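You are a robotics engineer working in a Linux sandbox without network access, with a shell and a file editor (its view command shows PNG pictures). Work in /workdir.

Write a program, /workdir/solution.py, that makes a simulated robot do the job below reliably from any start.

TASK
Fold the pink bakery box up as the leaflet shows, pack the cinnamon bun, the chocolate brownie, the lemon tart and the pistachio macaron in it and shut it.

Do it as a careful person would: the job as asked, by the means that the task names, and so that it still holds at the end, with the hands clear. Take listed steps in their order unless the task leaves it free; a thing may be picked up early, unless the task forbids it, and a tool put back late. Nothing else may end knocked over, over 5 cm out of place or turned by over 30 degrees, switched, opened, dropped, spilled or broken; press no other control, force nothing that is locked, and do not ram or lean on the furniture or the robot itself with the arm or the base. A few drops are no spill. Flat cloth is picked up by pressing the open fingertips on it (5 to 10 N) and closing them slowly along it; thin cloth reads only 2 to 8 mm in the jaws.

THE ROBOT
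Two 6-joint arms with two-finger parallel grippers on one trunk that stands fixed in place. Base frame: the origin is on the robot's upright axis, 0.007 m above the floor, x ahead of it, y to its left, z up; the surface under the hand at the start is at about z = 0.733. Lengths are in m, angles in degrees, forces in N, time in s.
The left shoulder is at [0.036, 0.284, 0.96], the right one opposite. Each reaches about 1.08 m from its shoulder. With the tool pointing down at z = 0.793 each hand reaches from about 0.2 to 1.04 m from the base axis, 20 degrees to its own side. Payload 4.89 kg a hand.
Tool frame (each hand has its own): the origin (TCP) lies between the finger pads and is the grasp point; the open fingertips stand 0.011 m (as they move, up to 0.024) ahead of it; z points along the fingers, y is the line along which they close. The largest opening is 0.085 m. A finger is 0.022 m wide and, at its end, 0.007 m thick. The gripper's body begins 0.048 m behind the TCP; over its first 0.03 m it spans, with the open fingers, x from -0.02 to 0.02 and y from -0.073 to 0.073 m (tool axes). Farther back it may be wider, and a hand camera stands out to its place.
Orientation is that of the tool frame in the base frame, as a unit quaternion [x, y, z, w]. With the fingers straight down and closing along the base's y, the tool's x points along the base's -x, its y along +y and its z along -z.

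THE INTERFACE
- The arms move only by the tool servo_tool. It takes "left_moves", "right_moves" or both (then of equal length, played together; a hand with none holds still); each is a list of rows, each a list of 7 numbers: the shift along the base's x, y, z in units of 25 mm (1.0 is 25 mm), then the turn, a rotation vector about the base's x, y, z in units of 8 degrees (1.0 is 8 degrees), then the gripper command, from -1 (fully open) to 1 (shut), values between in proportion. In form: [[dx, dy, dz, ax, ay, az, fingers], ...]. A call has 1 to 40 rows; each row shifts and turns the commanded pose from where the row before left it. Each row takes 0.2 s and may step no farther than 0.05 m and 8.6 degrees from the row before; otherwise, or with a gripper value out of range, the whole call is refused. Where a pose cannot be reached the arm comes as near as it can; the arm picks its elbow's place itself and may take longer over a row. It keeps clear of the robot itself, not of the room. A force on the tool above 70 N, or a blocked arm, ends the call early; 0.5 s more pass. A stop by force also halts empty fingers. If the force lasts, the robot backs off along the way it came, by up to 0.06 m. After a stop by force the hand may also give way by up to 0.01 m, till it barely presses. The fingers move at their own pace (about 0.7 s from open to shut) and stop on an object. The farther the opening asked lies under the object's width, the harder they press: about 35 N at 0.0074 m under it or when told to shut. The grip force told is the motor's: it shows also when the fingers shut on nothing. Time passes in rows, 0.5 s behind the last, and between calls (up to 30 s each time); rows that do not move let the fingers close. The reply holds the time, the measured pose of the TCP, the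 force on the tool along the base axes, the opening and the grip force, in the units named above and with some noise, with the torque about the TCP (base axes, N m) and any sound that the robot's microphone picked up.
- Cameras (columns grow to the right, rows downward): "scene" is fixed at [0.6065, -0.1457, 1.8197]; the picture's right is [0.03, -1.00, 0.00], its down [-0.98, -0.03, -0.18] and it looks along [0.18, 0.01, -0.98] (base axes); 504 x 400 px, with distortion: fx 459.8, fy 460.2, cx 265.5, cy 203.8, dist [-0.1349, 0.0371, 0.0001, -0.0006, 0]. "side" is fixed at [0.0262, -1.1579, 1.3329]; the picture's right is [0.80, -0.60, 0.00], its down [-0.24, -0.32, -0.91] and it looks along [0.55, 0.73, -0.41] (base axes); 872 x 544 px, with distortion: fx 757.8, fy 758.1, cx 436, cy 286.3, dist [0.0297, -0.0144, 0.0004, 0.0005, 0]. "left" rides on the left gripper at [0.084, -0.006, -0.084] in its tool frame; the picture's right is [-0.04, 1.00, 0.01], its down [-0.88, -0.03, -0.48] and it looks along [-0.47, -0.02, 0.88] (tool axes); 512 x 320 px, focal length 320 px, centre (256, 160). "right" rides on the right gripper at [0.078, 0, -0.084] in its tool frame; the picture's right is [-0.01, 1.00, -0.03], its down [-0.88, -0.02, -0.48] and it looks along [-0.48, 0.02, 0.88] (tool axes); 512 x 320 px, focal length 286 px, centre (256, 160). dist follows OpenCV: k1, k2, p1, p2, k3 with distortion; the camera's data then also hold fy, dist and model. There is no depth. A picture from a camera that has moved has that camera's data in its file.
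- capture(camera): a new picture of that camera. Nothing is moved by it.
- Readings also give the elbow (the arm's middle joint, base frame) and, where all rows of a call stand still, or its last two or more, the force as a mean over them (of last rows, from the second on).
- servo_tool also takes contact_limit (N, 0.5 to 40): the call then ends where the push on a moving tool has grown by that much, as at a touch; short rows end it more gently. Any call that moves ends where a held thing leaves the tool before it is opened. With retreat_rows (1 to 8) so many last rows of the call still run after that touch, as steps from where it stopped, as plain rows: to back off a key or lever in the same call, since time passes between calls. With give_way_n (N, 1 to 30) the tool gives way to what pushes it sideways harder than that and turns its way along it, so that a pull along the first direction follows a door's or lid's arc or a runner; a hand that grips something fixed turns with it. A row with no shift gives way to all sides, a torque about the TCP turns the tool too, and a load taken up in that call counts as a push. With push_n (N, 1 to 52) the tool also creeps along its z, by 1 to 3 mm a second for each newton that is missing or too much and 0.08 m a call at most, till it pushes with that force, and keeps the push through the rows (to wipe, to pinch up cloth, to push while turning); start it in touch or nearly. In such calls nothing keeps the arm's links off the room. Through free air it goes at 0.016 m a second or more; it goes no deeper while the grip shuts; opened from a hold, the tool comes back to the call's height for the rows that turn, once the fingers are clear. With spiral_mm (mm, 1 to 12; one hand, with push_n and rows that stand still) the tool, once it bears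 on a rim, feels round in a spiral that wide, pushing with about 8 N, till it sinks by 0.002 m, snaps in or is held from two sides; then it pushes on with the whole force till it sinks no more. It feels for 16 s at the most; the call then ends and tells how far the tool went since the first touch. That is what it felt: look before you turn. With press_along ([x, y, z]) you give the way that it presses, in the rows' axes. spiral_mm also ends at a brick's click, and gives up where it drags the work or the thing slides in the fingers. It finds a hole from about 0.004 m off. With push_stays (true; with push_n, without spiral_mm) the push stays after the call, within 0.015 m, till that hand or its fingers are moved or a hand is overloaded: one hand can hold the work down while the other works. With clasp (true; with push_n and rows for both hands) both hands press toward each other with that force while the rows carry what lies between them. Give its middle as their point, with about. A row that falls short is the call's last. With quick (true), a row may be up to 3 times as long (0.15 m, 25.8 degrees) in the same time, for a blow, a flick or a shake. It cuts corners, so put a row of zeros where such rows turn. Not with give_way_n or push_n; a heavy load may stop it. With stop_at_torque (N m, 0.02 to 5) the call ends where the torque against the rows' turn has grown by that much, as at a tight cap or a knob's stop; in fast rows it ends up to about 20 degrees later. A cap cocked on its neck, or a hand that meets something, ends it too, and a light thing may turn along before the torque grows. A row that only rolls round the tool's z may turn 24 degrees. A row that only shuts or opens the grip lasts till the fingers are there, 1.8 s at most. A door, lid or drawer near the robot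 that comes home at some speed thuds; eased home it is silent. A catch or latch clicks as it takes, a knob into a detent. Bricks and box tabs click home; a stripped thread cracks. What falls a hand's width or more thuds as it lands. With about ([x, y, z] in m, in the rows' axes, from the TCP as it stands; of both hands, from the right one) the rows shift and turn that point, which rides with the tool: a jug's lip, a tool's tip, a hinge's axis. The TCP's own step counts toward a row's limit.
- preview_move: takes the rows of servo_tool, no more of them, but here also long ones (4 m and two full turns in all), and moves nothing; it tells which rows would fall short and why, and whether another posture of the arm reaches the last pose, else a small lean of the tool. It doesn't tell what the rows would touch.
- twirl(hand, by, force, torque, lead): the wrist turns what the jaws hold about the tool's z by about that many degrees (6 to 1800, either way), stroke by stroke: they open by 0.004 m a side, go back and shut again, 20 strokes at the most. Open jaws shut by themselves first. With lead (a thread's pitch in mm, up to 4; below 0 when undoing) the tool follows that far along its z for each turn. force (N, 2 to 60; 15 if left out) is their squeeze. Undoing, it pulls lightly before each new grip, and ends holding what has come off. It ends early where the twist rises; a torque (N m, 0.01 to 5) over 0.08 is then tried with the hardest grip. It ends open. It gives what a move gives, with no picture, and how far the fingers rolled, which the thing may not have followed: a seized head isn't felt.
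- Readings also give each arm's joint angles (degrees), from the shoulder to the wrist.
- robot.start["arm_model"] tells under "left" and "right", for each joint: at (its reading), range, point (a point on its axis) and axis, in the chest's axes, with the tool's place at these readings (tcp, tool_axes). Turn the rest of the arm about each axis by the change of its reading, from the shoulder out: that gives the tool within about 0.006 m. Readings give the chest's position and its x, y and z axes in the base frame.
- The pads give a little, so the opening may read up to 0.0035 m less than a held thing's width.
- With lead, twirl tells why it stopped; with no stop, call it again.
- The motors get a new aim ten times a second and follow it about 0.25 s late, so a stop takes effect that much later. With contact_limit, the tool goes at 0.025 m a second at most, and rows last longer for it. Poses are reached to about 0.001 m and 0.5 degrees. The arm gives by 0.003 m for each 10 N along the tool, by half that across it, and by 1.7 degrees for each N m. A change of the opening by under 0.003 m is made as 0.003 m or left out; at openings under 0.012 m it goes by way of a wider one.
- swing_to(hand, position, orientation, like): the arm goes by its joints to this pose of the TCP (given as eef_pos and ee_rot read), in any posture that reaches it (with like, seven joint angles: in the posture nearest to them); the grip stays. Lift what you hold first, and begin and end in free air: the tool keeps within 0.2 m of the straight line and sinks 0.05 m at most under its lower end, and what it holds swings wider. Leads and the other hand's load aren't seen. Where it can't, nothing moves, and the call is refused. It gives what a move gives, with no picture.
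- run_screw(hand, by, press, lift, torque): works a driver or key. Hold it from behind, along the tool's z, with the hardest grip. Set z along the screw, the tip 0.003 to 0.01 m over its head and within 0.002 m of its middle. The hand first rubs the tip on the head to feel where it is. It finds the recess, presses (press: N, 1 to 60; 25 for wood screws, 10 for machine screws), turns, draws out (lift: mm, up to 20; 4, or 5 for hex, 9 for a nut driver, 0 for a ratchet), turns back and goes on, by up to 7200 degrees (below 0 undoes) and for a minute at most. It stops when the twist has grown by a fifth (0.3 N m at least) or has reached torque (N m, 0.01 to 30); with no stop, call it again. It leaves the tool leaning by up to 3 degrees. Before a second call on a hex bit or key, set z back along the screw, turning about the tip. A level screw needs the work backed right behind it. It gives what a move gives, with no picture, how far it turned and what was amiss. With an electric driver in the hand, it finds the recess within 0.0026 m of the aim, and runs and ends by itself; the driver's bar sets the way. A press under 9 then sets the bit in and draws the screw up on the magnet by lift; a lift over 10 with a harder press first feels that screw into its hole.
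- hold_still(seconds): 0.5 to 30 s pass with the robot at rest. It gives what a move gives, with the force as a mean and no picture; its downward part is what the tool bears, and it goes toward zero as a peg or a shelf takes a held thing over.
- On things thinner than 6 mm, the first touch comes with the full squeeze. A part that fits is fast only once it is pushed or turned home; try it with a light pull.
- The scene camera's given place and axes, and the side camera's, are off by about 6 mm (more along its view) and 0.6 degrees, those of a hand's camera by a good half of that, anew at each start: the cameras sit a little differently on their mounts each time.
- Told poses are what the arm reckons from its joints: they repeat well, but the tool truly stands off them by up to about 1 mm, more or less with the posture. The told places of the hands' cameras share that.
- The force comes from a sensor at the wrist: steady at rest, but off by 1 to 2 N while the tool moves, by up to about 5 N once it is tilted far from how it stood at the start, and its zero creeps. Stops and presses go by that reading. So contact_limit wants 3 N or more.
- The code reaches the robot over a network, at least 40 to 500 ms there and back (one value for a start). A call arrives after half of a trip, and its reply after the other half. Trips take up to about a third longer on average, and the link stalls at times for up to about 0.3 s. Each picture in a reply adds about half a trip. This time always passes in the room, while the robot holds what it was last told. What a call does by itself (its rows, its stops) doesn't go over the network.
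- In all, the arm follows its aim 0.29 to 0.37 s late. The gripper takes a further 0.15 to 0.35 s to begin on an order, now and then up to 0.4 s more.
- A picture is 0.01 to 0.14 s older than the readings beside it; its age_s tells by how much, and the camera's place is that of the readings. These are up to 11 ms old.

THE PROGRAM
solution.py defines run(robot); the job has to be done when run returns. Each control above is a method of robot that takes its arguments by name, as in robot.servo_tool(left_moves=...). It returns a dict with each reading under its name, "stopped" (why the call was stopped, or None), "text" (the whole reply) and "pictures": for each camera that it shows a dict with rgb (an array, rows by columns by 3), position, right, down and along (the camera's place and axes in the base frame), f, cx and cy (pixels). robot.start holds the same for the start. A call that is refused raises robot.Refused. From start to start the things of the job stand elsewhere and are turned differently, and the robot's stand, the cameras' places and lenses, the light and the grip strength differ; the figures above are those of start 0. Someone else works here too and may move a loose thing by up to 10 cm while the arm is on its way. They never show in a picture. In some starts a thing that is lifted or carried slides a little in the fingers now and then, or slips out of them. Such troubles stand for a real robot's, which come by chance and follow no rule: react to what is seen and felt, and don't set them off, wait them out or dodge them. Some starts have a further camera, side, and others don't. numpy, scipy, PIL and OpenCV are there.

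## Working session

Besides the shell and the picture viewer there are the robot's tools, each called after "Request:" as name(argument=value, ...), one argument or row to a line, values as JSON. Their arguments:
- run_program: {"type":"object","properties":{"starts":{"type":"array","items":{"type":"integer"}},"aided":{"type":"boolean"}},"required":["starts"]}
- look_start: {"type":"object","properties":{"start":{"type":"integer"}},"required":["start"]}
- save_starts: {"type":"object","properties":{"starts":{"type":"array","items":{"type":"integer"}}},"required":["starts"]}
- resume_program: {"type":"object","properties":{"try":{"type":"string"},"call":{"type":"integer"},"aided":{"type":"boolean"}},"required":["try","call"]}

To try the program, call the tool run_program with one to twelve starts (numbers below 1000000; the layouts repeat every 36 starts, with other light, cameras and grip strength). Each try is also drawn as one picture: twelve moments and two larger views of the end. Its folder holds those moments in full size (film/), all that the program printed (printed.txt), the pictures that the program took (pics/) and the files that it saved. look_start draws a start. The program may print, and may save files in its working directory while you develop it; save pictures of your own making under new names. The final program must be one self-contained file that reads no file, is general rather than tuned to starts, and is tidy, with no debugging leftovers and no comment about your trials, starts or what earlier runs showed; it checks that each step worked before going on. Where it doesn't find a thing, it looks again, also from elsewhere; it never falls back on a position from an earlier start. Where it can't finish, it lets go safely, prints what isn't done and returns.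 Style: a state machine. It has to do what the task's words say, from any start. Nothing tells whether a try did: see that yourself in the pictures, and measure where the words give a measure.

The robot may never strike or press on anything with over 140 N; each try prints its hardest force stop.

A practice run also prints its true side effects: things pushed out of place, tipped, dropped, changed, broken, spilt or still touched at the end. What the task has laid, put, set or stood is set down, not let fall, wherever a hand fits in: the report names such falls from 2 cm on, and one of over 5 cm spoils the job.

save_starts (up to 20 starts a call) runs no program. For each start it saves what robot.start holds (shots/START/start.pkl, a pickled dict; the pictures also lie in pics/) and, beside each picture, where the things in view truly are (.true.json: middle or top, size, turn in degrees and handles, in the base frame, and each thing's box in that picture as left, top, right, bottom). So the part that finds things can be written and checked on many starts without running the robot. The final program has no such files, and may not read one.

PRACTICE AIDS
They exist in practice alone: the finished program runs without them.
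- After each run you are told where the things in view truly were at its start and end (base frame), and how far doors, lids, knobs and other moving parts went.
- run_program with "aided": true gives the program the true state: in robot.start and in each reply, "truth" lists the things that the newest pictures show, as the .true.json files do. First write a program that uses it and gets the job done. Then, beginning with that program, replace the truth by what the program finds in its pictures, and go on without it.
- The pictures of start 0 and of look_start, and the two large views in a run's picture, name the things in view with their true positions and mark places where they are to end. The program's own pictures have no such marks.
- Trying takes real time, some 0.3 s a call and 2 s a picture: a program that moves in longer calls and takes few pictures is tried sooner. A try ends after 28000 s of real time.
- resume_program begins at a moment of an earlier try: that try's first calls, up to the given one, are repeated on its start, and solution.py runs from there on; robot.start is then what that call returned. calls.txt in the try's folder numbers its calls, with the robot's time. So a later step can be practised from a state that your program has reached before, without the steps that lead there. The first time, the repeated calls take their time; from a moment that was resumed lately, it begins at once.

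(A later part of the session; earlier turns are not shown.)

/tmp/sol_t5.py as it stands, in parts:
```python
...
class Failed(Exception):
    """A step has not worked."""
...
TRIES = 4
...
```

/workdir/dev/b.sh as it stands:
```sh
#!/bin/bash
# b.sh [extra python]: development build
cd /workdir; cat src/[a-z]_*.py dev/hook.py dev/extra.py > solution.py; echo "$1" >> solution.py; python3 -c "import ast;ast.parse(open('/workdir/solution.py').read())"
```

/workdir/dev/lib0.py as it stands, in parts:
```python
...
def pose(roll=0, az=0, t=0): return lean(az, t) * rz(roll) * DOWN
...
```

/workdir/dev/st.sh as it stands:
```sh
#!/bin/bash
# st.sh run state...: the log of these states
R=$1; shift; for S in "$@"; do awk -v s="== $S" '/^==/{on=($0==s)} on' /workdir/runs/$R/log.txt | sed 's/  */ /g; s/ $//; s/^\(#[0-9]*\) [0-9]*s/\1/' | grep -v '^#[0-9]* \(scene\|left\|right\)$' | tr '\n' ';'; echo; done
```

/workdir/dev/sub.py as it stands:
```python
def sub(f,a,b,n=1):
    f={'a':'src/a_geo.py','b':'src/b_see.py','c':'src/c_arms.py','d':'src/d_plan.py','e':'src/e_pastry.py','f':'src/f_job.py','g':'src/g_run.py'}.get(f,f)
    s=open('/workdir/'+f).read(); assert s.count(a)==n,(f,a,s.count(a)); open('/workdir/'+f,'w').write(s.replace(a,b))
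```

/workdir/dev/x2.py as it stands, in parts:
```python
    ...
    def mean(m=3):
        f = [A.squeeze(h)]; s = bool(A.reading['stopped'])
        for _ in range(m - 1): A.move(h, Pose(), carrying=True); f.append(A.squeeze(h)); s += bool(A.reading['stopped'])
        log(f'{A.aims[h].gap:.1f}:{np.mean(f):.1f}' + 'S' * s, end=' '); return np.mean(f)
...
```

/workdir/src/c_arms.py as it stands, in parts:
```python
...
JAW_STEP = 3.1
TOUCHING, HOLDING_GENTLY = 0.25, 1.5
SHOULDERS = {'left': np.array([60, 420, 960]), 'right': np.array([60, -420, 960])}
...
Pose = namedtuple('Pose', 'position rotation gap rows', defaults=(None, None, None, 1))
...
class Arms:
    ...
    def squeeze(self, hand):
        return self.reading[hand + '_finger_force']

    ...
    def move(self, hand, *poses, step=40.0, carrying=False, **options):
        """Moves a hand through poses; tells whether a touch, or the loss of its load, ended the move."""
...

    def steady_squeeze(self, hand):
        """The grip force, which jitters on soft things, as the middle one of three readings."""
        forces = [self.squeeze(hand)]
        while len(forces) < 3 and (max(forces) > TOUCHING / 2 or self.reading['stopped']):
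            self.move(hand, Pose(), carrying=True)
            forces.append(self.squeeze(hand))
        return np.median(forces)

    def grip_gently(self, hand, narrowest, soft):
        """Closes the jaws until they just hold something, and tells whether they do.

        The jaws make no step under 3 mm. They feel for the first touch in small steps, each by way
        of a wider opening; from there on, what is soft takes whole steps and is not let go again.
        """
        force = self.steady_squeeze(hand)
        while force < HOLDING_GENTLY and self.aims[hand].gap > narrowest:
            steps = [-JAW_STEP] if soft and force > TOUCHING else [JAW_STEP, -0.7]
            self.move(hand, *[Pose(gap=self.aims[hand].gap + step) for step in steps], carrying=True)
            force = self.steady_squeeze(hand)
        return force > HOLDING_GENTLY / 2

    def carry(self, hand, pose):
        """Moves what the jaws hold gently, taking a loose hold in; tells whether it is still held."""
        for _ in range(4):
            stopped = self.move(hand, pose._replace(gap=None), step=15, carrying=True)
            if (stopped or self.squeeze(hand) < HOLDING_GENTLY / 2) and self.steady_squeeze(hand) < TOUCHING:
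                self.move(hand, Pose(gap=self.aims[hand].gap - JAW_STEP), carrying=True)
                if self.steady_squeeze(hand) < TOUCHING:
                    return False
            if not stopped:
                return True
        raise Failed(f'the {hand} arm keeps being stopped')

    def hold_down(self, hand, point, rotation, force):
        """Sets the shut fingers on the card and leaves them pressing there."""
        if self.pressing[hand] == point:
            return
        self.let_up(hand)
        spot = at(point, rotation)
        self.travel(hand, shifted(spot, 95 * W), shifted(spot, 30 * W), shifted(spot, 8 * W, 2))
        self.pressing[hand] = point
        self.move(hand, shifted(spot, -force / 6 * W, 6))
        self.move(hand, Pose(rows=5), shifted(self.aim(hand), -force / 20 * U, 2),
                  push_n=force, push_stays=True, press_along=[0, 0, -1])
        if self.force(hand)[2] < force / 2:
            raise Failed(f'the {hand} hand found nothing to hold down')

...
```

Request:
run_program(
  starts=[17,25,26,11],
  aided=true,
)

```text
start 17: the program ran to its end; ended at 476 s after 242 calls; force stops 0; side effects: bake brownie broken; picture: runs/054_start17/film.png
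truly, at the start (base frame, m): pink bakery box middle [0.758, -0.191, 0.732], turned 173.0 degrees; cinnamon bun middle [0.622, 0.155, 0.759], turned 42.0 degrees; pink bakery box inside top [0.758, -0.192, 0.734], turned 173.0 degrees; chocolate brownie middle [0.718, 0.156, 0.756], turned -91.0 degrees; lemon tart middle [0.781, 0.13, 0.755], turned 11.0 degrees; pistachio macaron middle [0.853, 0.13, 0.757], turned 37.0 degrees; walnut serving board middle [0.747, 0.143, 0.737], turned -98.0 degrees; pink bakery box right back ear middle [0.632, -0.294, 0.732], turned to 0.0 degrees (shut 90.0, open 0.0); dish cloth middle [0.813, 0.593, 0.892], its own corners [[0.736, 0.664, 0.892], [0.737, 0.66, 0.894], [0.888, 0.658, 0.893], [0.888, 0.659, 0.892]], 52% lying open; pink bakery box right side middle [0.646, -0.177, 0.732], turned to 0.0 degrees (shut 90.0, open 0.0); pink bakery box right lid wing middle [0.628, -0.411, 0.732], turned to 0.0 degrees (shut 90.0, open 0.0); pink bakery box back wall middle [0.744, -0.308, 0.732], turned to -0.0 degrees (shut 90.0, open 0.0); pink bakery box lid middle [0.731, -0.42, 0.732], turned to 0.0 degrees (shut 90.0, open 0.0); pink bakery box right front ear middle [0.66, -0.06, 0.732], turned to -0.0 degrees (shut 90.0, open 0.0); pink bakery box inner wall middle [0.78, -0.014, 0.732], turned to -0.0 degrees (shut 90.0, open 0.0); pink bakery box front wall middle [0.773, -0.073, 0.732], turned to -0.0 degrees (shut 90.0, open 0.0)
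truly, at the end (base frame, m): pink bakery box middle [0.758, -0.191, 0.732], turned 173.0 degrees; cinnamon bun middle [0.623, 0.155, 0.759], turned 41.0 degrees; pink bakery box inside top [0.758, -0.192, 0.734], turned 173.0 degrees; chocolate brownie middle [0.717, 0.155, 0.756], turned -91.0 degrees; lemon tart middle [0.782, 0.13, 0.755], turned 11.0 degrees; pistachio macaron middle [0.853, 0.13, 0.757], turned 37.0 degrees; walnut serving board middle [0.747, 0.143, 0.737], turned -98.0 degrees; pink bakery box inner wall middle [0.78, -0.014, 0.732], turned to -0.0 degrees (shut 90.0, open 0.0); pink bakery box wall top middle [0.776, -0.044, 0.732], turned to -0.0 degrees (shut 90.0, open 0.0); pink bakery box front wall middle [0.773, -0.073, 0.732], turned to -0.0 degrees (shut 90.0, open 0.0); pink bakery box right front ear middle [0.66, -0.06, 0.732], turned to -0.0 degrees (shut 90.0, open 0.0); pink bakery box left front ear middle [0.885, -0.088, 0.732], turned to -0.0 degrees (shut 90.0, open 0.0); pink bakery box right side middle [0.646, -0.177, 0.732], turned to 0.0 degrees (shut 90.0, open 0.0); pink bakery box right lid wing middle [0.628, -0.411, 0.732], turned to 0.0 degrees (shut 90.0, open 0.0); pink bakery box left side middle [0.871, -0.204, 0.732], turned to 0.0 degrees (shut 90.0, open 0.0); pink bakery box lid flap middle [0.718, -0.528, 0.732], turned to 0.0 degrees (shut 90.0, open 0.0)
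truly, parts that move: pink bakery box right back ear turns from 90 (shut) to 0 (open) degrees: 0 at the start, 0 to 0 on the way, 0 at the end; pink bakery box right side turns from 90 (shut) to 0 (open) degrees: 0 at the start, 0 to 0 on the way, 0 at the end; pink bakery box right lid wing turns from 90 (shut) to 0 (open) degrees: 0 at the start, 0 to 0 on the way, 0 at the end; pink bakery box back wall turns from 90 (shut) to 0 (open) degrees: -0 at the start, -0 to -0 on the way, -0 at the end; pink bakery box lid turns from 90 (shut) to 0 (open) degrees: 0 at the start, 0 to 0 on the way, 0 at the end; pink bakery box right front ear turns from 90 (shut) to 0 (open) degrees: -0 at the start, -0 to -0 on the way, -0 at the end; pink bakery box inner wall turns from 90 (shut) to 0 (open) degrees: -0 at the start, -0 to -0 on the way, -0 at the end; pink bakery box front wall turns from 90 (shut) to 0 (open) degrees: -0 at the start, -0 to -0 on the way, -0 at the end

start 25: the program ran to its end; ended at 372 s after 230 calls; force stops 0; side effects: none; picture: runs/054_start25/film.png
truly, at the start (base frame, m): pink bakery box middle [0.84, -0.23, 0.741], turned -178.0 degrees; cinnamon bun middle [0.739, 0.061, 0.766], turned -16.0 degrees; pink bakery box inside top [0.84, -0.232, 0.743], turned -178.0 degrees; chocolate brownie middle [0.886, 0.115, 0.764], turned -101.0 degrees; lemon tart middle [0.788, 0.115, 0.762], turned 53.0 degrees; pistachio macaron middle [0.902, 0.183, 0.766], turned -107.0 degrees; pink bakery box right back ear middle [0.73, -0.351, 0.741], turned to 0.0 degrees (shut 90.0, open 0.0); pink bakery box right side middle [0.727, -0.233, 0.741], turned to 0.0 degrees (shut 90.0, open 0.0); pink bakery box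 right lid wing middle [0.744, -0.468, 0.741], turned to 0.0 degrees (shut 90.0, open 0.0); pink bakery box right front ear middle [0.724, -0.116, 0.741], turned to -0.0 degrees (shut 90.0, open 0.0); pink bakery box back wall middle [0.843, -0.348, 0.741], turned to -0.0 degrees (shut 90.0, open 0.0); pink bakery box lid middle [0.846, -0.461, 0.741], turned to 0.0 degrees (shut 90.0, open 0.0); walnut serving board middle [0.835, 0.114, 0.746], turned -70.0 degrees; pink bakery box front wall middle [0.836, -0.112, 0.741], turned to -0.0 degrees (shut 90.0, open 0.0)
truly, at the end (base frame, m): pink bakery box middle [0.84, -0.23, 0.741], turned -178.0 degrees; cinnamon bun middle [0.738, 0.06, 0.766], turned -16.0 degrees; pink bakery box inside top [0.84, -0.232, 0.743], turned -178.0 degrees; chocolate brownie middle [0.886, 0.115, 0.764], turned -101.0 degrees; lemon tart middle [0.789, 0.115, 0.762], turned 53.0 degrees; pistachio macaron middle [0.901, 0.183, 0.766], turned -107.0 degrees; walnut serving board middle [0.834, 0.114, 0.746], turned -70.0 degrees; pink bakery box inner wall middle [0.835, -0.053, 0.741], turned to -0.0 degrees (shut 90.0, open 0.0); pink bakery box wall top middle [0.836, -0.082, 0.741], turned to -0.0 degrees (shut 90.0, open 0.0); pink bakery box front wall middle [0.836, -0.112, 0.741], turned to -0.0 degrees (shut 90.0, open 0.0); pink bakery box right front ear middle [0.724, -0.116, 0.741], turned to -0.0 degrees (shut 90.0, open 0.0); pink bakery box left front ear middle [0.949, -0.11, 0.741], turned to -0.0 degrees (shut 90.0, open 0.0); pink bakery box right side middle [0.727, -0.233, 0.741], turned to 0.0 degrees (shut 90.0, open 0.0); cream sisal sleeve middle [0.833, -0.01, 0.518], turned -82.0 degrees; pink bakery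 box left side middle [0.953, -0.227, 0.741], turned to 0.0 degrees (shut 90.0, open 0.0); leg and post board middle [0.891, 0.21, 0.509], turned -82.0 degrees
truly, parts that move: pink bakery box right back ear turns from 90 (shut) to 0 (open) degrees: 0 at the start, 0 to 0 on the way, 0 at the end; pink bakery box right side turns from 90 (shut) to 0 (open) degrees: 0 at the start, 0 to 0 on the way, 0 at the end; pink bakery box right lid wing turns from 90 (shut) to 0 (open) degrees: 0 at the start, 0 to 0 on the way, 0 at the end; pink bakery box right front ear turns from 90 (shut) to 0 (open) degrees: -0 at the start, -0 to -0 on the way, -0 at the end; pink bakery box back wall turns from 90 (shut) to 0 (open) degrees: -0 at the start, -0 to -0 on the way, -0 at the end; pink bakery box lid turns from 90 (shut) to 0 (open) degrees: 0 at the start, 0 to 0 on the way, 0 at the end; pink bakery box front wall turns from 90 (shut) to 0 (open) degrees: -0 at the start, -0 to -0 on the way, -0 at the end; pink bakery box inner wall turns from 90 (shut) to 0 (open) degrees: -0 at the start, -0 to -0 on the way, -0 at the end

start 26: the program ran to its end; ended at 388 s after 233 calls; force stops 0; side effects: none; picture: runs/054_start26/film.png
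truly, at the start (base frame, m): pink bakery box middle [0.797, -0.155, 0.742], turned -169.0 degrees; cinnamon bun middle [0.898, 0.186, 0.766], turned 11.0 degrees; pink bakery box inside top [0.797, -0.156, 0.743], turned -169.0 degrees; chocolate brownie middle [0.734, 0.179, 0.764], turned -30.0 degrees; lemon tart middle [0.83, 0.158, 0.761], turned 105.0 degrees; pistachio macaron middle [0.668, 0.118, 0.765], turned -97.0 degrees; pink bakery box right back ear middle [0.709, -0.292, 0.742], turned to 0.0 degrees (shut 90.0, open 0.0); pink bakery box right side middle [0.686, -0.176, 0.742], turned to 0.0 degrees (shut 90.0, open 0.0); walnut serving board middle [0.781, 0.168, 0.746], turned -86.0 degrees; pink bakery box right lid wing middle [0.741, -0.405, 0.742], turned to 0.0 degrees (shut 90.0, open 0.0); pink bakery box right front ear middle [0.664, -0.061, 0.742], turned to -0.0 degrees (shut 90.0, open 0.0); pink bakery box back wall middle [0.82, -0.271, 0.742], turned to -0.0 degrees (shut 90.0, open 0.0); pink bakery box inner wall middle [0.763, 0.02, 0.742], turned to -0.0 degrees (shut 90.0, open 0.0); pink bakery box wall top middle [0.769, -0.009, 0.742], turned to -0.0 degrees (shut 90.0, open 0.0); pink bakery box lid middle [0.841, -0.382, 0.742], turned to 0.0 degrees (shut 90.0, open 0.0); pink bakery box front wall middle [0.774, -0.039, 0.742], turned to -0.0 degrees (shut 90.0, open 0.0)
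truly, at the end (base frame, m): pink bakery box middle [0.797, -0.155, 0.742], turned -169.0 degrees; cinnamon bun middle [0.898, 0.185, 0.766], turned 11.0 degrees; pink bakery box inside top [0.797, -0.156, 0.743], turned -169.0 degrees; chocolate brownie middle [0.733, 0.179, 0.764], turned -30.0 degrees; lemon tart middle [0.83, 0.158, 0.761], turned 105.0 degrees; pistachio macaron middle [0.668, 0.118, 0.765], turned -97.0 degrees; walnut serving board middle [0.781, 0.168, 0.746], turned -86.0 degrees; pink bakery box inner wall middle [0.763, 0.02, 0.742], turned to -0.0 degrees (shut 90.0, open 0.0); pink bakery box wall top middle [0.769, -0.009, 0.742], turned to -0.0 degrees (shut 90.0, open 0.0); pink bakery box left front ear middle [0.886, -0.018, 0.742], turned to -0.0 degrees (shut 90.0, open 0.0); pink bakery box front wall middle [0.774, -0.039, 0.742], turned to -0.0 degrees (shut 90.0, open 0.0); pink bakery box right front ear middle [0.664, -0.061, 0.742], turned to -0.0 degrees (shut 90.0, open 0.0); pink bakery box left side middle [0.908, -0.133, 0.742], turned to 0.0 degrees (shut 90.0, open 0.0); pink bakery box right side middle [0.686, -0.176, 0.742], turned to 0.0 degrees (shut 90.0, open 0.0); rack leg middle [0.732, 0.176, 0.511], turned -81.0 degrees; cream sisal sleeve middle [0.793, 0.028, 0.518], turned -81.0 degrees
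truly, parts that move: pink bakery box right back ear turns from 90 (shut) to 0 (open) degrees: 0 at the start, 0 to 0 on the way, 0 at the end; pink bakery box right side turns from 90 (shut) to 0 (open) degrees: 0 at the start, 0 to 0 on the way, 0 at the end; pink bakery box right lid wing turns from 90 (shut) to 0 (open) degrees: 0 at the start, 0 to 0 on the way, 0 at the end; pink bakery box right front ear turns from 90 (shut) to 0 (open) degrees: -0 at the start, -0 to -0 on the way, -0 at the end; pink bakery box back wall turns from 90 (shut) to 0 (open) degrees: -0 at the start, -0 to -0 on the way, -0 at the end; pink bakery box inner wall turns from 90 (shut) to 0 (open) degrees: -0 at the start, -0 to -0 on the way, -0 at the end; pink bakery box wall top turns from 90 (shut) to 0 (open) degrees: -0 at the start, -0 to -0 on the way, -0 at the end; pink bakery box lid turns from 90 (shut) to 0 (open) degrees: 0 at the start, 0 to 0 on the way, 0 at the end

start 11: the program ran to its end; ended at 395 s after 234 calls; force stops 0; side effects: none; picture: runs/054_start11/film.png
truly, at the start (base frame, m): pink bakery box middle [0.793, -0.158, 0.75], turned -174.0 degrees; cinnamon bun middle [0.838, 0.108, 0.775], turned 138.0 degrees; pink bakery box inside top [0.793, -0.159, 0.752], turned -174.0 degrees; chocolate brownie middle [0.772, 0.149, 0.773], turned -129.0 degrees; lemon tart middle [0.687, 0.128, 0.772], turned -82.0 degrees; pistachio macaron middle [0.884, 0.158, 0.774], turned -123.0 degrees; dish cloth middle [0.773, 0.61, 0.91], its own corners [[0.69, 0.672, 0.91], [0.691, 0.668, 0.911], [0.841, 0.682, 0.911], [0.84, 0.684, 0.91]], 52% lying open; pink bakery box right side middle [0.681, -0.169, 0.75], turned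 to 0.0 degrees (shut 90.0, open 0.0); pink bakery box right back ear middle [0.693, -0.286, 0.75], turned to 0.0 degrees (shut 90.0, open 0.0); pink bakery box right front ear middle [0.669, -0.052, 0.75], turned to -0.0 degrees (shut 90.0, open 0.0); pink bakery box back wall middle [0.805, -0.275, 0.75], turned to -0.0 degrees (shut 90.0, open 0.0); walnut serving board middle [0.803, 0.143, 0.755], turned -97.0 degrees; pink bakery box right lid wing middle [0.714, -0.402, 0.75], turned to 0.0 degrees (shut 90.0, open 0.0); pink bakery box front wall middle [0.782, -0.04, 0.75], turned to -0.0 degrees (shut 90.0, open 0.0); pink bakery box wall top middle [0.779, -0.01, 0.75], turned to -0.0 degrees (shut 90.0, open 0.0); pink bakery box lid middle [0.816, -0.388, 0.75], turned to 0.0 degrees (shut 90.0, open 0.0)
truly, at the end (base frame, m): pink bakery box middle [0.793, -0.158, 0.75], turned -174.0 degrees; cinnamon bun middle [0.838, 0.108, 0.775], turned 137.0 degrees; pink bakery box inside top [0.793, -0.159, 0.752], turned -174.0 degrees; chocolate brownie middle [0.772, 0.149, 0.773], turned -129.0 degrees; lemon tart middle [0.687, 0.128, 0.772], turned -82.0 degrees; pistachio macaron middle [0.884, 0.158, 0.774], turned -123.0 degrees; walnut serving board middle [0.803, 0.143, 0.755], turned -97.0 degrees; pink bakery box inner wall middle [0.776, 0.019, 0.75], turned to -0.0 degrees (shut 90.0, open 0.0); pink bakery box wall top middle [0.779, -0.01, 0.75], turned to -0.0 degrees (shut 90.0, open 0.0); pink bakery box right front ear middle [0.669, -0.052, 0.75], turned to -0.0 degrees (shut 90.0, open 0.0); pink bakery box front wall middle [0.782, -0.04, 0.75], turned to -0.0 degrees (shut 90.0, open 0.0); pink bakery box left front ear middle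 [0.894, -0.03, 0.75], turned to -0.0 degrees (shut 90.0, open 0.0); pink bakery box right side middle [0.681, -0.169, 0.75], turned to 0.0 degrees (shut 90.0, open 0.0); pink bakery box left side middle [0.906, -0.147, 0.75], turned to 0.0 degrees (shut 90.0, open 0.0); rack leg middle [0.761, 0.184, 0.518], turned -85.0 degrees; rack leg middle [0.807, 0.189, 0.518], turned -85.0 degrees
truly, parts that move: pink bakery box right side turns from 90 (shut) to 0 (open) degrees: 0 at the start, 0 to 0 on the way, 0 at the end; pink bakery box right back ear turns from 90 (shut) to 0 (open) degrees: 0 at the start, 0 to 0 on the way, 0 at the end; pink bakery box right front ear turns from 90 (shut) to 0 (open) degrees: -0 at the start, -0 to -0 on the way, -0 at the end; pink bakery box back wall turns from 90 (shut) to 0 (open) degrees: -0 at the start, -0 to -0 on the way, -0 at the end; pink bakery box right lid wing turns from 90 (shut) to 0 (open) degrees: 0 at the start, 0 to 0 on the way, 0 at the end; pink bakery box front wall turns from 90 (shut) to 0 (open) degrees: -0 at the start, -0 to -0 on the way, -0 at the end; pink bakery box wall top turns from 90 (shut) to 0 (open) degrees: -0 at the start, -0 to -0 on the way, -0 at the end; pink bakery box lid turns from 90 (shut) to 0 (open) degrees: 0 at the start, 0 to 0 on the way, 0 at the end
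```

```bash
cd /workdir; for s in 17 25 26 11; do grep . runs/054_start$s/log.txt | sed -E 's/ [0-9.]+(:[0-9.S]+ up)/\1/; s/ [0-9.]+(:[0-9.S]+) $/\1/; s/\[0.0([0-9]*).*\]/\1/' | tr '\n' ';'; echo; done
```

```text
== cinnamon bun 54 0;51.6:0.3 48.5:1.1S:1.1 up -0 sh -0:1.2;51.7:0.3 48.7:1.0S:1.1 up 0 sh -0:0.5;51.8:0.2 48.8:0.6S:0.7 up -0 sh 0:0.8;== chocolate brownie 44 0;43.7:1.4 40.6:1.2S:1.1 up 0 sh -0:0.9;42.4:0.6 39.4:0.7S:0.9 up 0 sh 1:0.9;41.1:1.0 38.1:1.0S:1.0 up 0 sh -0:1.0;== lemon tart 54 0;50.2:0.7 47.1:2.1S:2.5 up -0 sh -1:2.1;51.0:0.7 48.0:2.1S:1.6 up -1 sh -1:1.5;51.1:0.9 48.1:2.2S:1.5 up -1 sh -1:1.4;
== cinnamon bun 49 0;48.0:0.4 44.9:2.5:2.4 up -1 sh -1:2.1;48.8:0.4 45.8:2.3:2.1 up -0 sh -0:2.0;48.2:0.4 45.2:1.9:2.0 up 0 sh -0:2.1;== chocolate brownie 5 0;49.7:0.3 46.6:1.3:1.5 up -1 sh -1:1.1;49.1:0.4 46.1:1.8:2.3 up 0 sh -0:1.9;49.2:1.0 46.2:2.2:2.1 up -1 sh -1:1.8;== lemon tart 49 0;46.6:0.2 43.5:1.0S:0.6 up -0 sh -0:0.8;46.0:0.4 43.0:0.9S:0.7 up 0 sh -0:0.5;45.4:0.4 42.4:2.9:2.8 up -0 sh 0:2.1;
== cinnamon bun 5 0;49.0:0.4 45.9:1.3:1.2 up 0 sh 0:0.6;46.3:0.9 43.3:2.1:1.8 up -0 sh -1:1.7;47.8:0.1 44.8:1.2:1.4 up 0 sh -0:1.1;== chocolate brownie 48 0;47.7:1.1 44.6:1.5:1.3 up 1 sh 0:1.1;47.1:0.8 44.1:1.7:1.7 up 1 sh 0:1.4;47.2:1.0 44.2:1.2:1.4 up 1 sh 1:1.1;== lemon tart 52 0;50.3:0.3 47.2:1.5:1.4 up 0 sh 0:1.3;51.1:0.3 48.1:1.2:1.2 up 1 sh 1:0.9;51.2:0.5 48.2:0.7:1.0 up 1 sh 0:0.9;
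== cinnamon bun 56 0;53.6:0.6 50.5:1.5:1.5 up 0 sh -0:1.4;52.3:0.9 49.3:0.9S:0.8 up -1 sh -0:0.7;52.4:0.9 49.4:0.8S:0.8 up -0 sh -1:0.8;== chocolate brownie 45 0;44.7:0.9 41.6:1.1S:0.8 up -0 sh -0:1.1;44.1:0.4 41.1:1.2:1.4 up -1 sh -0:1.2;43.5:0.9 40.5:0.8S:0.9 up -0 sh -0:0.6;== lemon tart 57 0;55.3:0.8 52.2:0.7S:0.9 up 0 sh -0:1.1;54.7:0.6 51.7:1.6S:1.5 up 0 sh -0:1.3;54.8:0.6 51.8:1.2S:1.1 up -1 sh -0:0.9;
```

```bash
cd /workdir/dev; python3 - <<'EOF'
from sub import sub
s=open('/workdir/src/c_arms.py').read()
a=s.index('    def steady_squeeze'); b=s.index('    def hold_down')
s=s[:a]+'''    def steady_squeeze(self, hand):
        """The mean of the grip force, which jitters on soft things."""
        forces = [self.squeeze(hand)]
        while len(forces) < (5 if np.mean(forces) > TOUCHING / 2 or self.reading['stopped'] else 2):
            self.move(hand, Pose(), carrying=True)
            forces.append(self.squeeze(hand))
        return np.mean(forces)

    def step_jaws(self, hand, *steps):
        """Sets the jaws so much wider than now, step after step; tells whether they bounced off something."""
        return self.move(hand, *[Pose(gap=self.aims[hand].gap + step) for step in steps], carrying=True)

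    def grip_gently(self, hand, narrowest, soft):
        """Closes the jaws until they just hold something, and tells whether they do.

        The jaws make no step under 3 mm. They feel for the first touch in small steps, each by way
        of a wider opening. What is soft then takes one whole step, as more than that may dent it.
        """
        enough = np.inf if soft else 1.0
        while self.aims[hand].gap > narrowest:
            force = self.steady_squeeze(hand)
            if force > enough:
                return True
            if soft and force > TOUCHING:
                enough = TOUCHING if self.step_jaws(hand, -JAW_STEP) else 0.7
            else:
                self.step_jaws(hand, JAW_STEP, -0.7)
        return False

    def carry(self, hand, pose):
        """Moves what the jaws hold gently, taking a loose hold in; tells whether it is still held."""
        for _ in range(4):
            stopped = self.move(hand, pose._replace(gap=None), step=15, carrying=True)
            if (stopped or self.squeeze(hand) < 2 * TOUCHING) and self.steady_squeeze(hand) < TOUCHING:
                self.step_jaws(hand, -JAW_STEP)
                if self.steady_squeeze(hand) < TOUCHING:
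                    return False
            if not stopped:
                return True
        raise Failed(f'the {hand} arm keeps being stopped')

'''+s[b:]
s=s.replace('TOUCHING, HOLDING_GENTLY = 0.25, 1.5','TOUCHING = 0.23')
open('/workdir/src/c_arms.py','w').write(s)
EOF
cd ..; for s in 23 30 17; do dev/st.sh 051_start$s crease_far_wing | cut -c1-520; done; dev/st.sh 051_start20 crease_far_wing | cut -c1-520; dev/st.sh 051_start23 bend_near_wing | cut -c1-620; dev/st.sh 051_start30 bend_far_wing | cut -c1-620; grep -B8 -A3 'FAILED the fingers met' runs/051_start21/log.txt | head -12 | cut -c1-120
```

```text
== crease_far_wing;#293 L(-1,88,9) F(0,0,-1) g9/22 [1,0,1 0 0];#294 R(146,-224,99) F(1,-1,1) g0/18 [1,1,1 0 0];#295 R(147,-224,9) F(1,0,1) g0/18;#296 R(55,-225,19) F(5,-2,6) g0/17 [-8,0,1 -5 0] LID0 LW111;#297 R(53,-225,13) F(4,-1,10) g0/17 [-8,0,2 -5 0] LW129;#298 LW131;#299 R(112,-224,104) F(0,-1,0) g0/16 [0,0,1 0 0] LID2 LW78;#300 R(20,-267,157) F(1,-1,0) g85/0;#302 scene [0,1,1 0 0]; locate -1,-1,0 -0.3 share 0.92 [1,1,1 0 0]; FAILED the fold stands at 76 degrees instead of 100;crease_far_wing#292 ~76 FAILED th
== crease_far_wing;#260 L(-2,87,13) F(0,1,7) g10/16 [0,-2,0 -1 0];#261 R(146,-223,99) F(0,2,0) g0/17;#262 R(146,-224,8) F(1,1,0) g0/18;#263 R(55,-224,19) F(4,0,6) g0/17 [-8,-2,0 -5 0] LW122;#264 R(53,-224,13) F(3,2,9) g0/17 LW134;#265 LW136;#266 R(112,-224,105) F(0,1,0) g0/17 [-3,-2,0 -2 0] LW81;#267 R(20,-268,156) F(1,1,0) g85/0; locate -1,2,0 -0.9 share 0.76 [-2,-4,0 -1 0]; FAILED the fold stands at 88 degrees instead of 100;crease_far_wing#259 ~88 FAILED the fold stands at 88 degrees instead of 100 [-2,-4,0 -1 0
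== crease_far_wing;#260 L(0,87,14) F(0,-1,8) g10/16 [0,-2,1 -1 0];#261 R(146,-223,98) F(0,0,0) g0/16 [-1,-2,1 -1 0];#262 R(146,-224,8) F(1,0,0) g0/17;#263 R(55,-224,19) F(3,0,6) g0/16 [-6,-2,1 -4 0] LID0 LW132;#264 R(53,-224,14) F(2,0,10) g0/17 [-7,-2,1 -4 0] LW140;#265;#266 R(112,-224,104) F(1,0,-1) g0/16 [-4,-2,0 -3 0] LID2 LW84;#267 R(20,-267,156) F(1,0,0) g85/0 [-4,-2,0 -2 0]; locate -3,0,0 -2.4 share 0.80 [-1,-3,0 1 0]; FAILED the fold stands at 84 degrees instead of 100;crease_far_wing#259 ~84 FAILED the fold
== crease_far_wing;#258 L(-1,88,9) F(-2,2,-1) g9/35;#259 R(147,-224,98) F(0,0,1) g0/27;#260 R(147,-225,9) F(-1,0,1) g0/28;#261 R(54,-224,18) F(1,0,8) g0/27 [-6,-1,0 -3 0] LW140;#262 R(52,-224,11) F(-1,0,8) g0/27 [-4,0,0 -2 0] LW165;#263 [-4,-1,0 -2 0] LW167;#264 R(112,-224,104) F(-1,0,0) g0/27 [-1,-1,0 0 0] LW100;#265 R(20,-268,156) F(0,0,1) g85/0; locate -1,-1,0 -0.2 share 0.83 [1,0,0 0 0];crease_far_wing#257 ~100 [1,0,0 0 0] LW100;
== bend_near_wing;#218 L(-3,87,15) F(-2,2,11) g10/16 [1,0,1 1 0];#219 R(-132,-170,165) F(0,0,1) g60/0;#220 R(-132,-252,88) F(0,0,1) g60/0;#221 R(-118,-244,100) F(0,0,0) g20/0 [2,-1,1 1 0] LID3;#222 R(-96,-225,131) F(-3,-2,2) g11/11 [5,0,1 3 0] RW43;#223 R(-67,-226,131) F(-2,-3,4) g10/9 [6,0,1 3 0] RW83 LID7;#224 R(-93,-229,124) F(0,0,1) g44/0 [5,0,1 3 0] RW40 LID4;#225 R(-93,-131,182) F(0,-1,0) g44/0 [4,0,1 2 0];#226 R(0,-261,245) F(0,0,0) g85/0; locate 4,1,0 1.2 share 0.91 [0,-1,1 0 0]; FAILED the fold stands at 40 degrees instead of 55;bend_near_wing#217 ~40 FAILED the fold stands at 40 degrees instead of 55 [0
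== bend_far_wing;#220 L(-3,89,15) F(2,0,9) g10/16 [0,0,0 0 0];#221 R(131,-170,166) F(1,1,0) g59/0 [-1,0,0 0 0];#222 R(132,-250,87) F(1,2,0) g59/0 [-1,0,0 -1 0] LID4;#223 R(118,-244,100) F(1,2,0) g20/0;#224 R(96,-225,131) F(4,1,1) g11/14 [-5,-1,0 -3 0] LW43;#225 R(67,-225,132) F(2,0,2) g10/12 [-5,0,0 -3 0] LID7 LW83;#226 R(92,-229,125) F(1,2,0) g44/0 LID5 LW40;#227 R(93,-131,180) F(1,1,0) g44/0 [-5,-1,0 -2 0];#228 R(0,-259,245) F(1,1,0) g85/0 [-4,0,0 -2 0]; locate -4,1,0 -1.9 share 0.67 [0,-2,0 0 0];bend_far_wing#219 ~46 [0,-2,0 0 0] LW40;
#338 885s R(77,258,113) F(0,0,1) g73/0   
#339 886s R(79,257,87) F(1,0,1) g73/0   
#340 886s right  
   spot tart right 0.74 76,287,12 (0,0)
choose_pastry#335 tart r30 m12 0.74(0,0)  
== pick_pastry_up
#341 888s R(81,267,63) F(0,0,1) g73/0    tart(88,314,22)
#342 892s R(75,287,29) F(0,0,1) g73/0 STOP   
   FAILED the fingers met something beside the lemon tart
pick_pastry_up#340 FAILED the fingers met something beside the lemon tart g73/0.0   tart(88,315,21)
#343 893s R(75,286,157) F(0,0,0) g73/0   
#344 899s R(-336,-361,271) F(0,0,0) g85/0   
```

```bash
cd /workdir/dev; python3 - <<'EOF'
from sub import sub
sub('d', '(22, 13, 13, 7)) * out)', '(22, 13, 11, -5)) * out)')
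sub('g', '''            failures[state] += 1
            if failures[state] == TRIES:
''', '''            failures[state, len(job.packed)] += 1
            if max(failures.values()) == TRIES:
''')
EOF
cd ..; dev/b.sh "MAXFAILS=5"
```

```text
(no output)
```

Request:
run_program(
  starts=[31,32,33,35,36,38,40,41,53,58,60,62],
  aided=true,
)

```text
start 31: the simulator could not run this start; take another

start 32: the simulator could not run this start; take another

start 33: the program ran to its end; ended at 795 s after 293 calls; force stops 0; side effects: none; picture: runs/055_start33/film.png
truly, at the start (base frame, m): pink bakery box middle [0.825, -0.148, 0.741], turned -172.0 degrees; cinnamon bun middle [0.67, 0.186, 0.766], turned 103.0 degrees; pink bakery box inside top [0.825, -0.149, 0.742], turned -172.0 degrees; chocolate brownie middle [0.75, 0.207, 0.763], turned -27.0 degrees; lemon tart middle [0.838, 0.159, 0.763], turned 117.0 degrees; pistachio macaron middle [0.92, 0.216, 0.764], turned 138.0 degrees; dish cloth middle [0.715, 0.623, 0.901], its own corners [[0.626, 0.675, 0.9], [0.627, 0.672, 0.902], [0.775, 0.702, 0.902], [0.774, 0.703, 0.9]], 52% lying open; pink bakery box right back ear middle [0.73, -0.28, 0.741], turned to 0.0 degrees (shut 90.0, open 0.0); pink bakery box right side middle [0.713, -0.164, 0.741], turned to 0.0 degrees (shut 90.0, open 0.0); walnut serving board middle [0.796, 0.194, 0.745], turned -92.0 degrees; pink bakery box right lid wing middle [0.757, -0.395, 0.741], turned to 0.0 degrees (shut 90.0, open 0.0); pink bakery box right front ear middle [0.696, -0.047, 0.741], turned to -0.0 degrees (shut 90.0, open 0.0); pink bakery box back wall middle [0.842, -0.265, 0.741], turned to -0.0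 degrees (shut 90.0, open 0.0); pink bakery box lid middle [0.858, -0.376, 0.741], turned to 0.0 degrees (shut 90.0, open 0.0); arepa press middle [0.933, 0.652, 0.918], turned -75.0 degrees; pink bakery box front wall middle [0.808, -0.03, 0.741], turned to -0.0 degrees (shut 90.0, open 0.0)
truly, at the end (base frame, m): pink bakery box middle [0.771, -0.334, 0.741], turned -173.0 degrees; cinnamon bun middle [0.67, 0.186, 0.766], turned 103.0 degrees; pink bakery box inside top [0.772, -0.336, 0.742], turned -173.0 degrees; chocolate brownie middle [0.75, 0.207, 0.763], turned -27.0 degrees; lemon tart middle [0.838, 0.159, 0.763], turned 117.0 degrees; pistachio macaron middle [0.92, 0.216, 0.764], turned 138.0 degrees; pink bakery box right lid wing middle [0.696, -0.579, 0.741], turned to 0.0 degrees (shut 90.0, open 0.0); pink bakery box right back ear middle [0.719, -0.431, 0.772], turned to 86.4 degrees (shut 90.0, open 0.0); pink bakery box right side middle [0.68, -0.345, 0.767], turned to 79.2 degrees (shut 90.0, open 0.0); dish cloth middle [0.715, 0.623, 0.901], its own corners [[0.626, 0.675, 0.9], [0.627, 0.672, 0.902], [0.775, 0.702, 0.902], [0.774, 0.703, 0.9]], 52% lying open
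truly, parts that move: pink bakery box right back ear turns from 90 (shut) to 0 (open) degrees: 0 at the start, 0 to 157.6 on the way, 86.4 at the end; pink bakery box right side turns from 90 (shut) to 0 (open) degrees: 0 at the start, 0 to 132.7 on the way, 79.2 at the end; pink bakery box right lid wing turns from 90 (shut) to 0 (open) degrees: 0 at the start, 0 to 0 on the way, 0 at the end; pink bakery box right front ear turns from 90 (shut) to 0 (open) degrees: -0 at the start, -0 to 156.8 on the way, 85 at the end; pink bakery box back wall turns from 90 (shut) to 0 (open) degrees: -0 at the start, -0.3 to 3.1 on the way, -0 at the end; pink bakery box lid turns from 90 (shut) to 0 (open) degrees: 0 at the start, 0 to 0 on the way, -0 at the end; pink bakery box front wall turns from 90 (shut) to 0 (open) degrees: -0 at the start, -0.1 to 74.9 on the way, 12.3 at the end; pink bakery box left back ear turns from 90 (shut) to 0 (open) degrees: 0 at the start, -0.4 to 155.1 on the way, 84.8 at the end
Could not lock the front wall: the front wall's tabs have not clicked in.
Could not roll the front wall: the rolled wall is not between the jaws.
Could not roll the front wall: the rolled wall is not between the jaws.
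Could not roll the front wall: the rolled wall is not between the jaws.
Could not roll the front wall: the rolled wall is not between the jaws.
Not done: roll the front wall, lock the front wall, place the tray, square the far back ear, square the near back ear, raise the back wall, bend the near wing, bend the far wing, bend the flap, lay the lid flat, crease the near wing, crease the far wing, raise the lid, find the pastries, choose a pastry, pick the pastry up, pack the pastry, check the contents, lower the lid, shut the lid.

start 35: the simulator could not run this start; take another

start 36: the simulator could not run this start; take another

start 38: the simulator could not run this start; take another

start 40: the simulator could not run this start; take another

start 41: the simulator could not run this start; take another

start 53: the simulator could not run this start; take another

start 58: the simulator could not run this start; take another

start 60: the simulator could not run this start; take another

start 62: the simulator could not run this start; take another
```

```bash
cd /workdir; python3 dev/cs.py 055 | sed -E 's/ (RBE|BW|LBE|FLAP)[0-9]+//g; s/ [a-z]+\([-0-9,]*\)( |>)/\2/g; s/ [a-z]+\([-0-9,]*\)( |>)/\2/g' | cut -c1-700
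```

```text
sed: -e expression #1, char 63: invalid reference \2 on 's' command's RHS
Exception ignored on flushing sys.stdout:
BrokenPipeError: [Errno 32] Broken pipe
```

```bash
cd /workdir; df -h . | tail -1; ls runs | tail -15; cat runs/055_start33/sum.txt | head -70; wc -l src/*
```

```text
/dev/vda        252G  6.2G   75G   8% /
054_start17
054_start25
054_start26
055_start31
055_start32
055_start33
055_start35
055_start36
055_start38
055_start40
055_start41
055_start53
055_start58
055_start60
055_start62
find_blank#0 [-9,-8,-9 0 0] 
place_blank#5 [1,-1,1 0 0] 
raise_near_side#25 ~79 [1,1,1 0 0] RS79
raise_far_side#53 ~80  LS80
turn_far_back_ear#78 ~84  LBE85 LS73
turn_near_back_ear#85 ~84 [0,0,1 0 0] RBE86 RS73
turn_far_front_ear#92 ~87 [-2,-1,1 -1 0] LS80 LFE85
turn_near_front_ear#107 ~89 [2,-2,1 1 0] RS79 RFE86
raise_front#122 ~31 [2,0,1 0 0] FW30 WT7 IW14
roll_front#145 [0,-52,1 -1 0] RS76 FW14 WT72
lock_front#166 FAILED the front wall's tabs have not clicked in [-2,-62,1 -2 0] FW0 WT59 IW31
roll_front#196 FAILED the rolled wall is not between the jaws [1,-7,1 0 0] RBE91 RS92 RFE100 FW3 LBE88 LS91 WT131 IW47 LFE100
roll_front#221 FAILED the rolled wall is not between the jaws [-4,-34,1 -2 0] RBE116 RFE86 FW-0 LBE85 LS80 WT98 IW44 LFE85
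roll_front#246 FAILED the rolled wall is not between the jaws [3,-28,1 1 0] RBE110 WT103
roll_front#271 FAILED the rolled wall is not between the jaws [0,-57,1 0 0] RBE86 RS79 FW10 WT68 IW18
  157 src/a_geo.py
  187 src/b_see.py
  230 src/c_arms.py
  119 src/d_plan.py
  142 src/e_pastry.py
  530 src/f_job.py
   58 src/g_run.py
 1423 total
```

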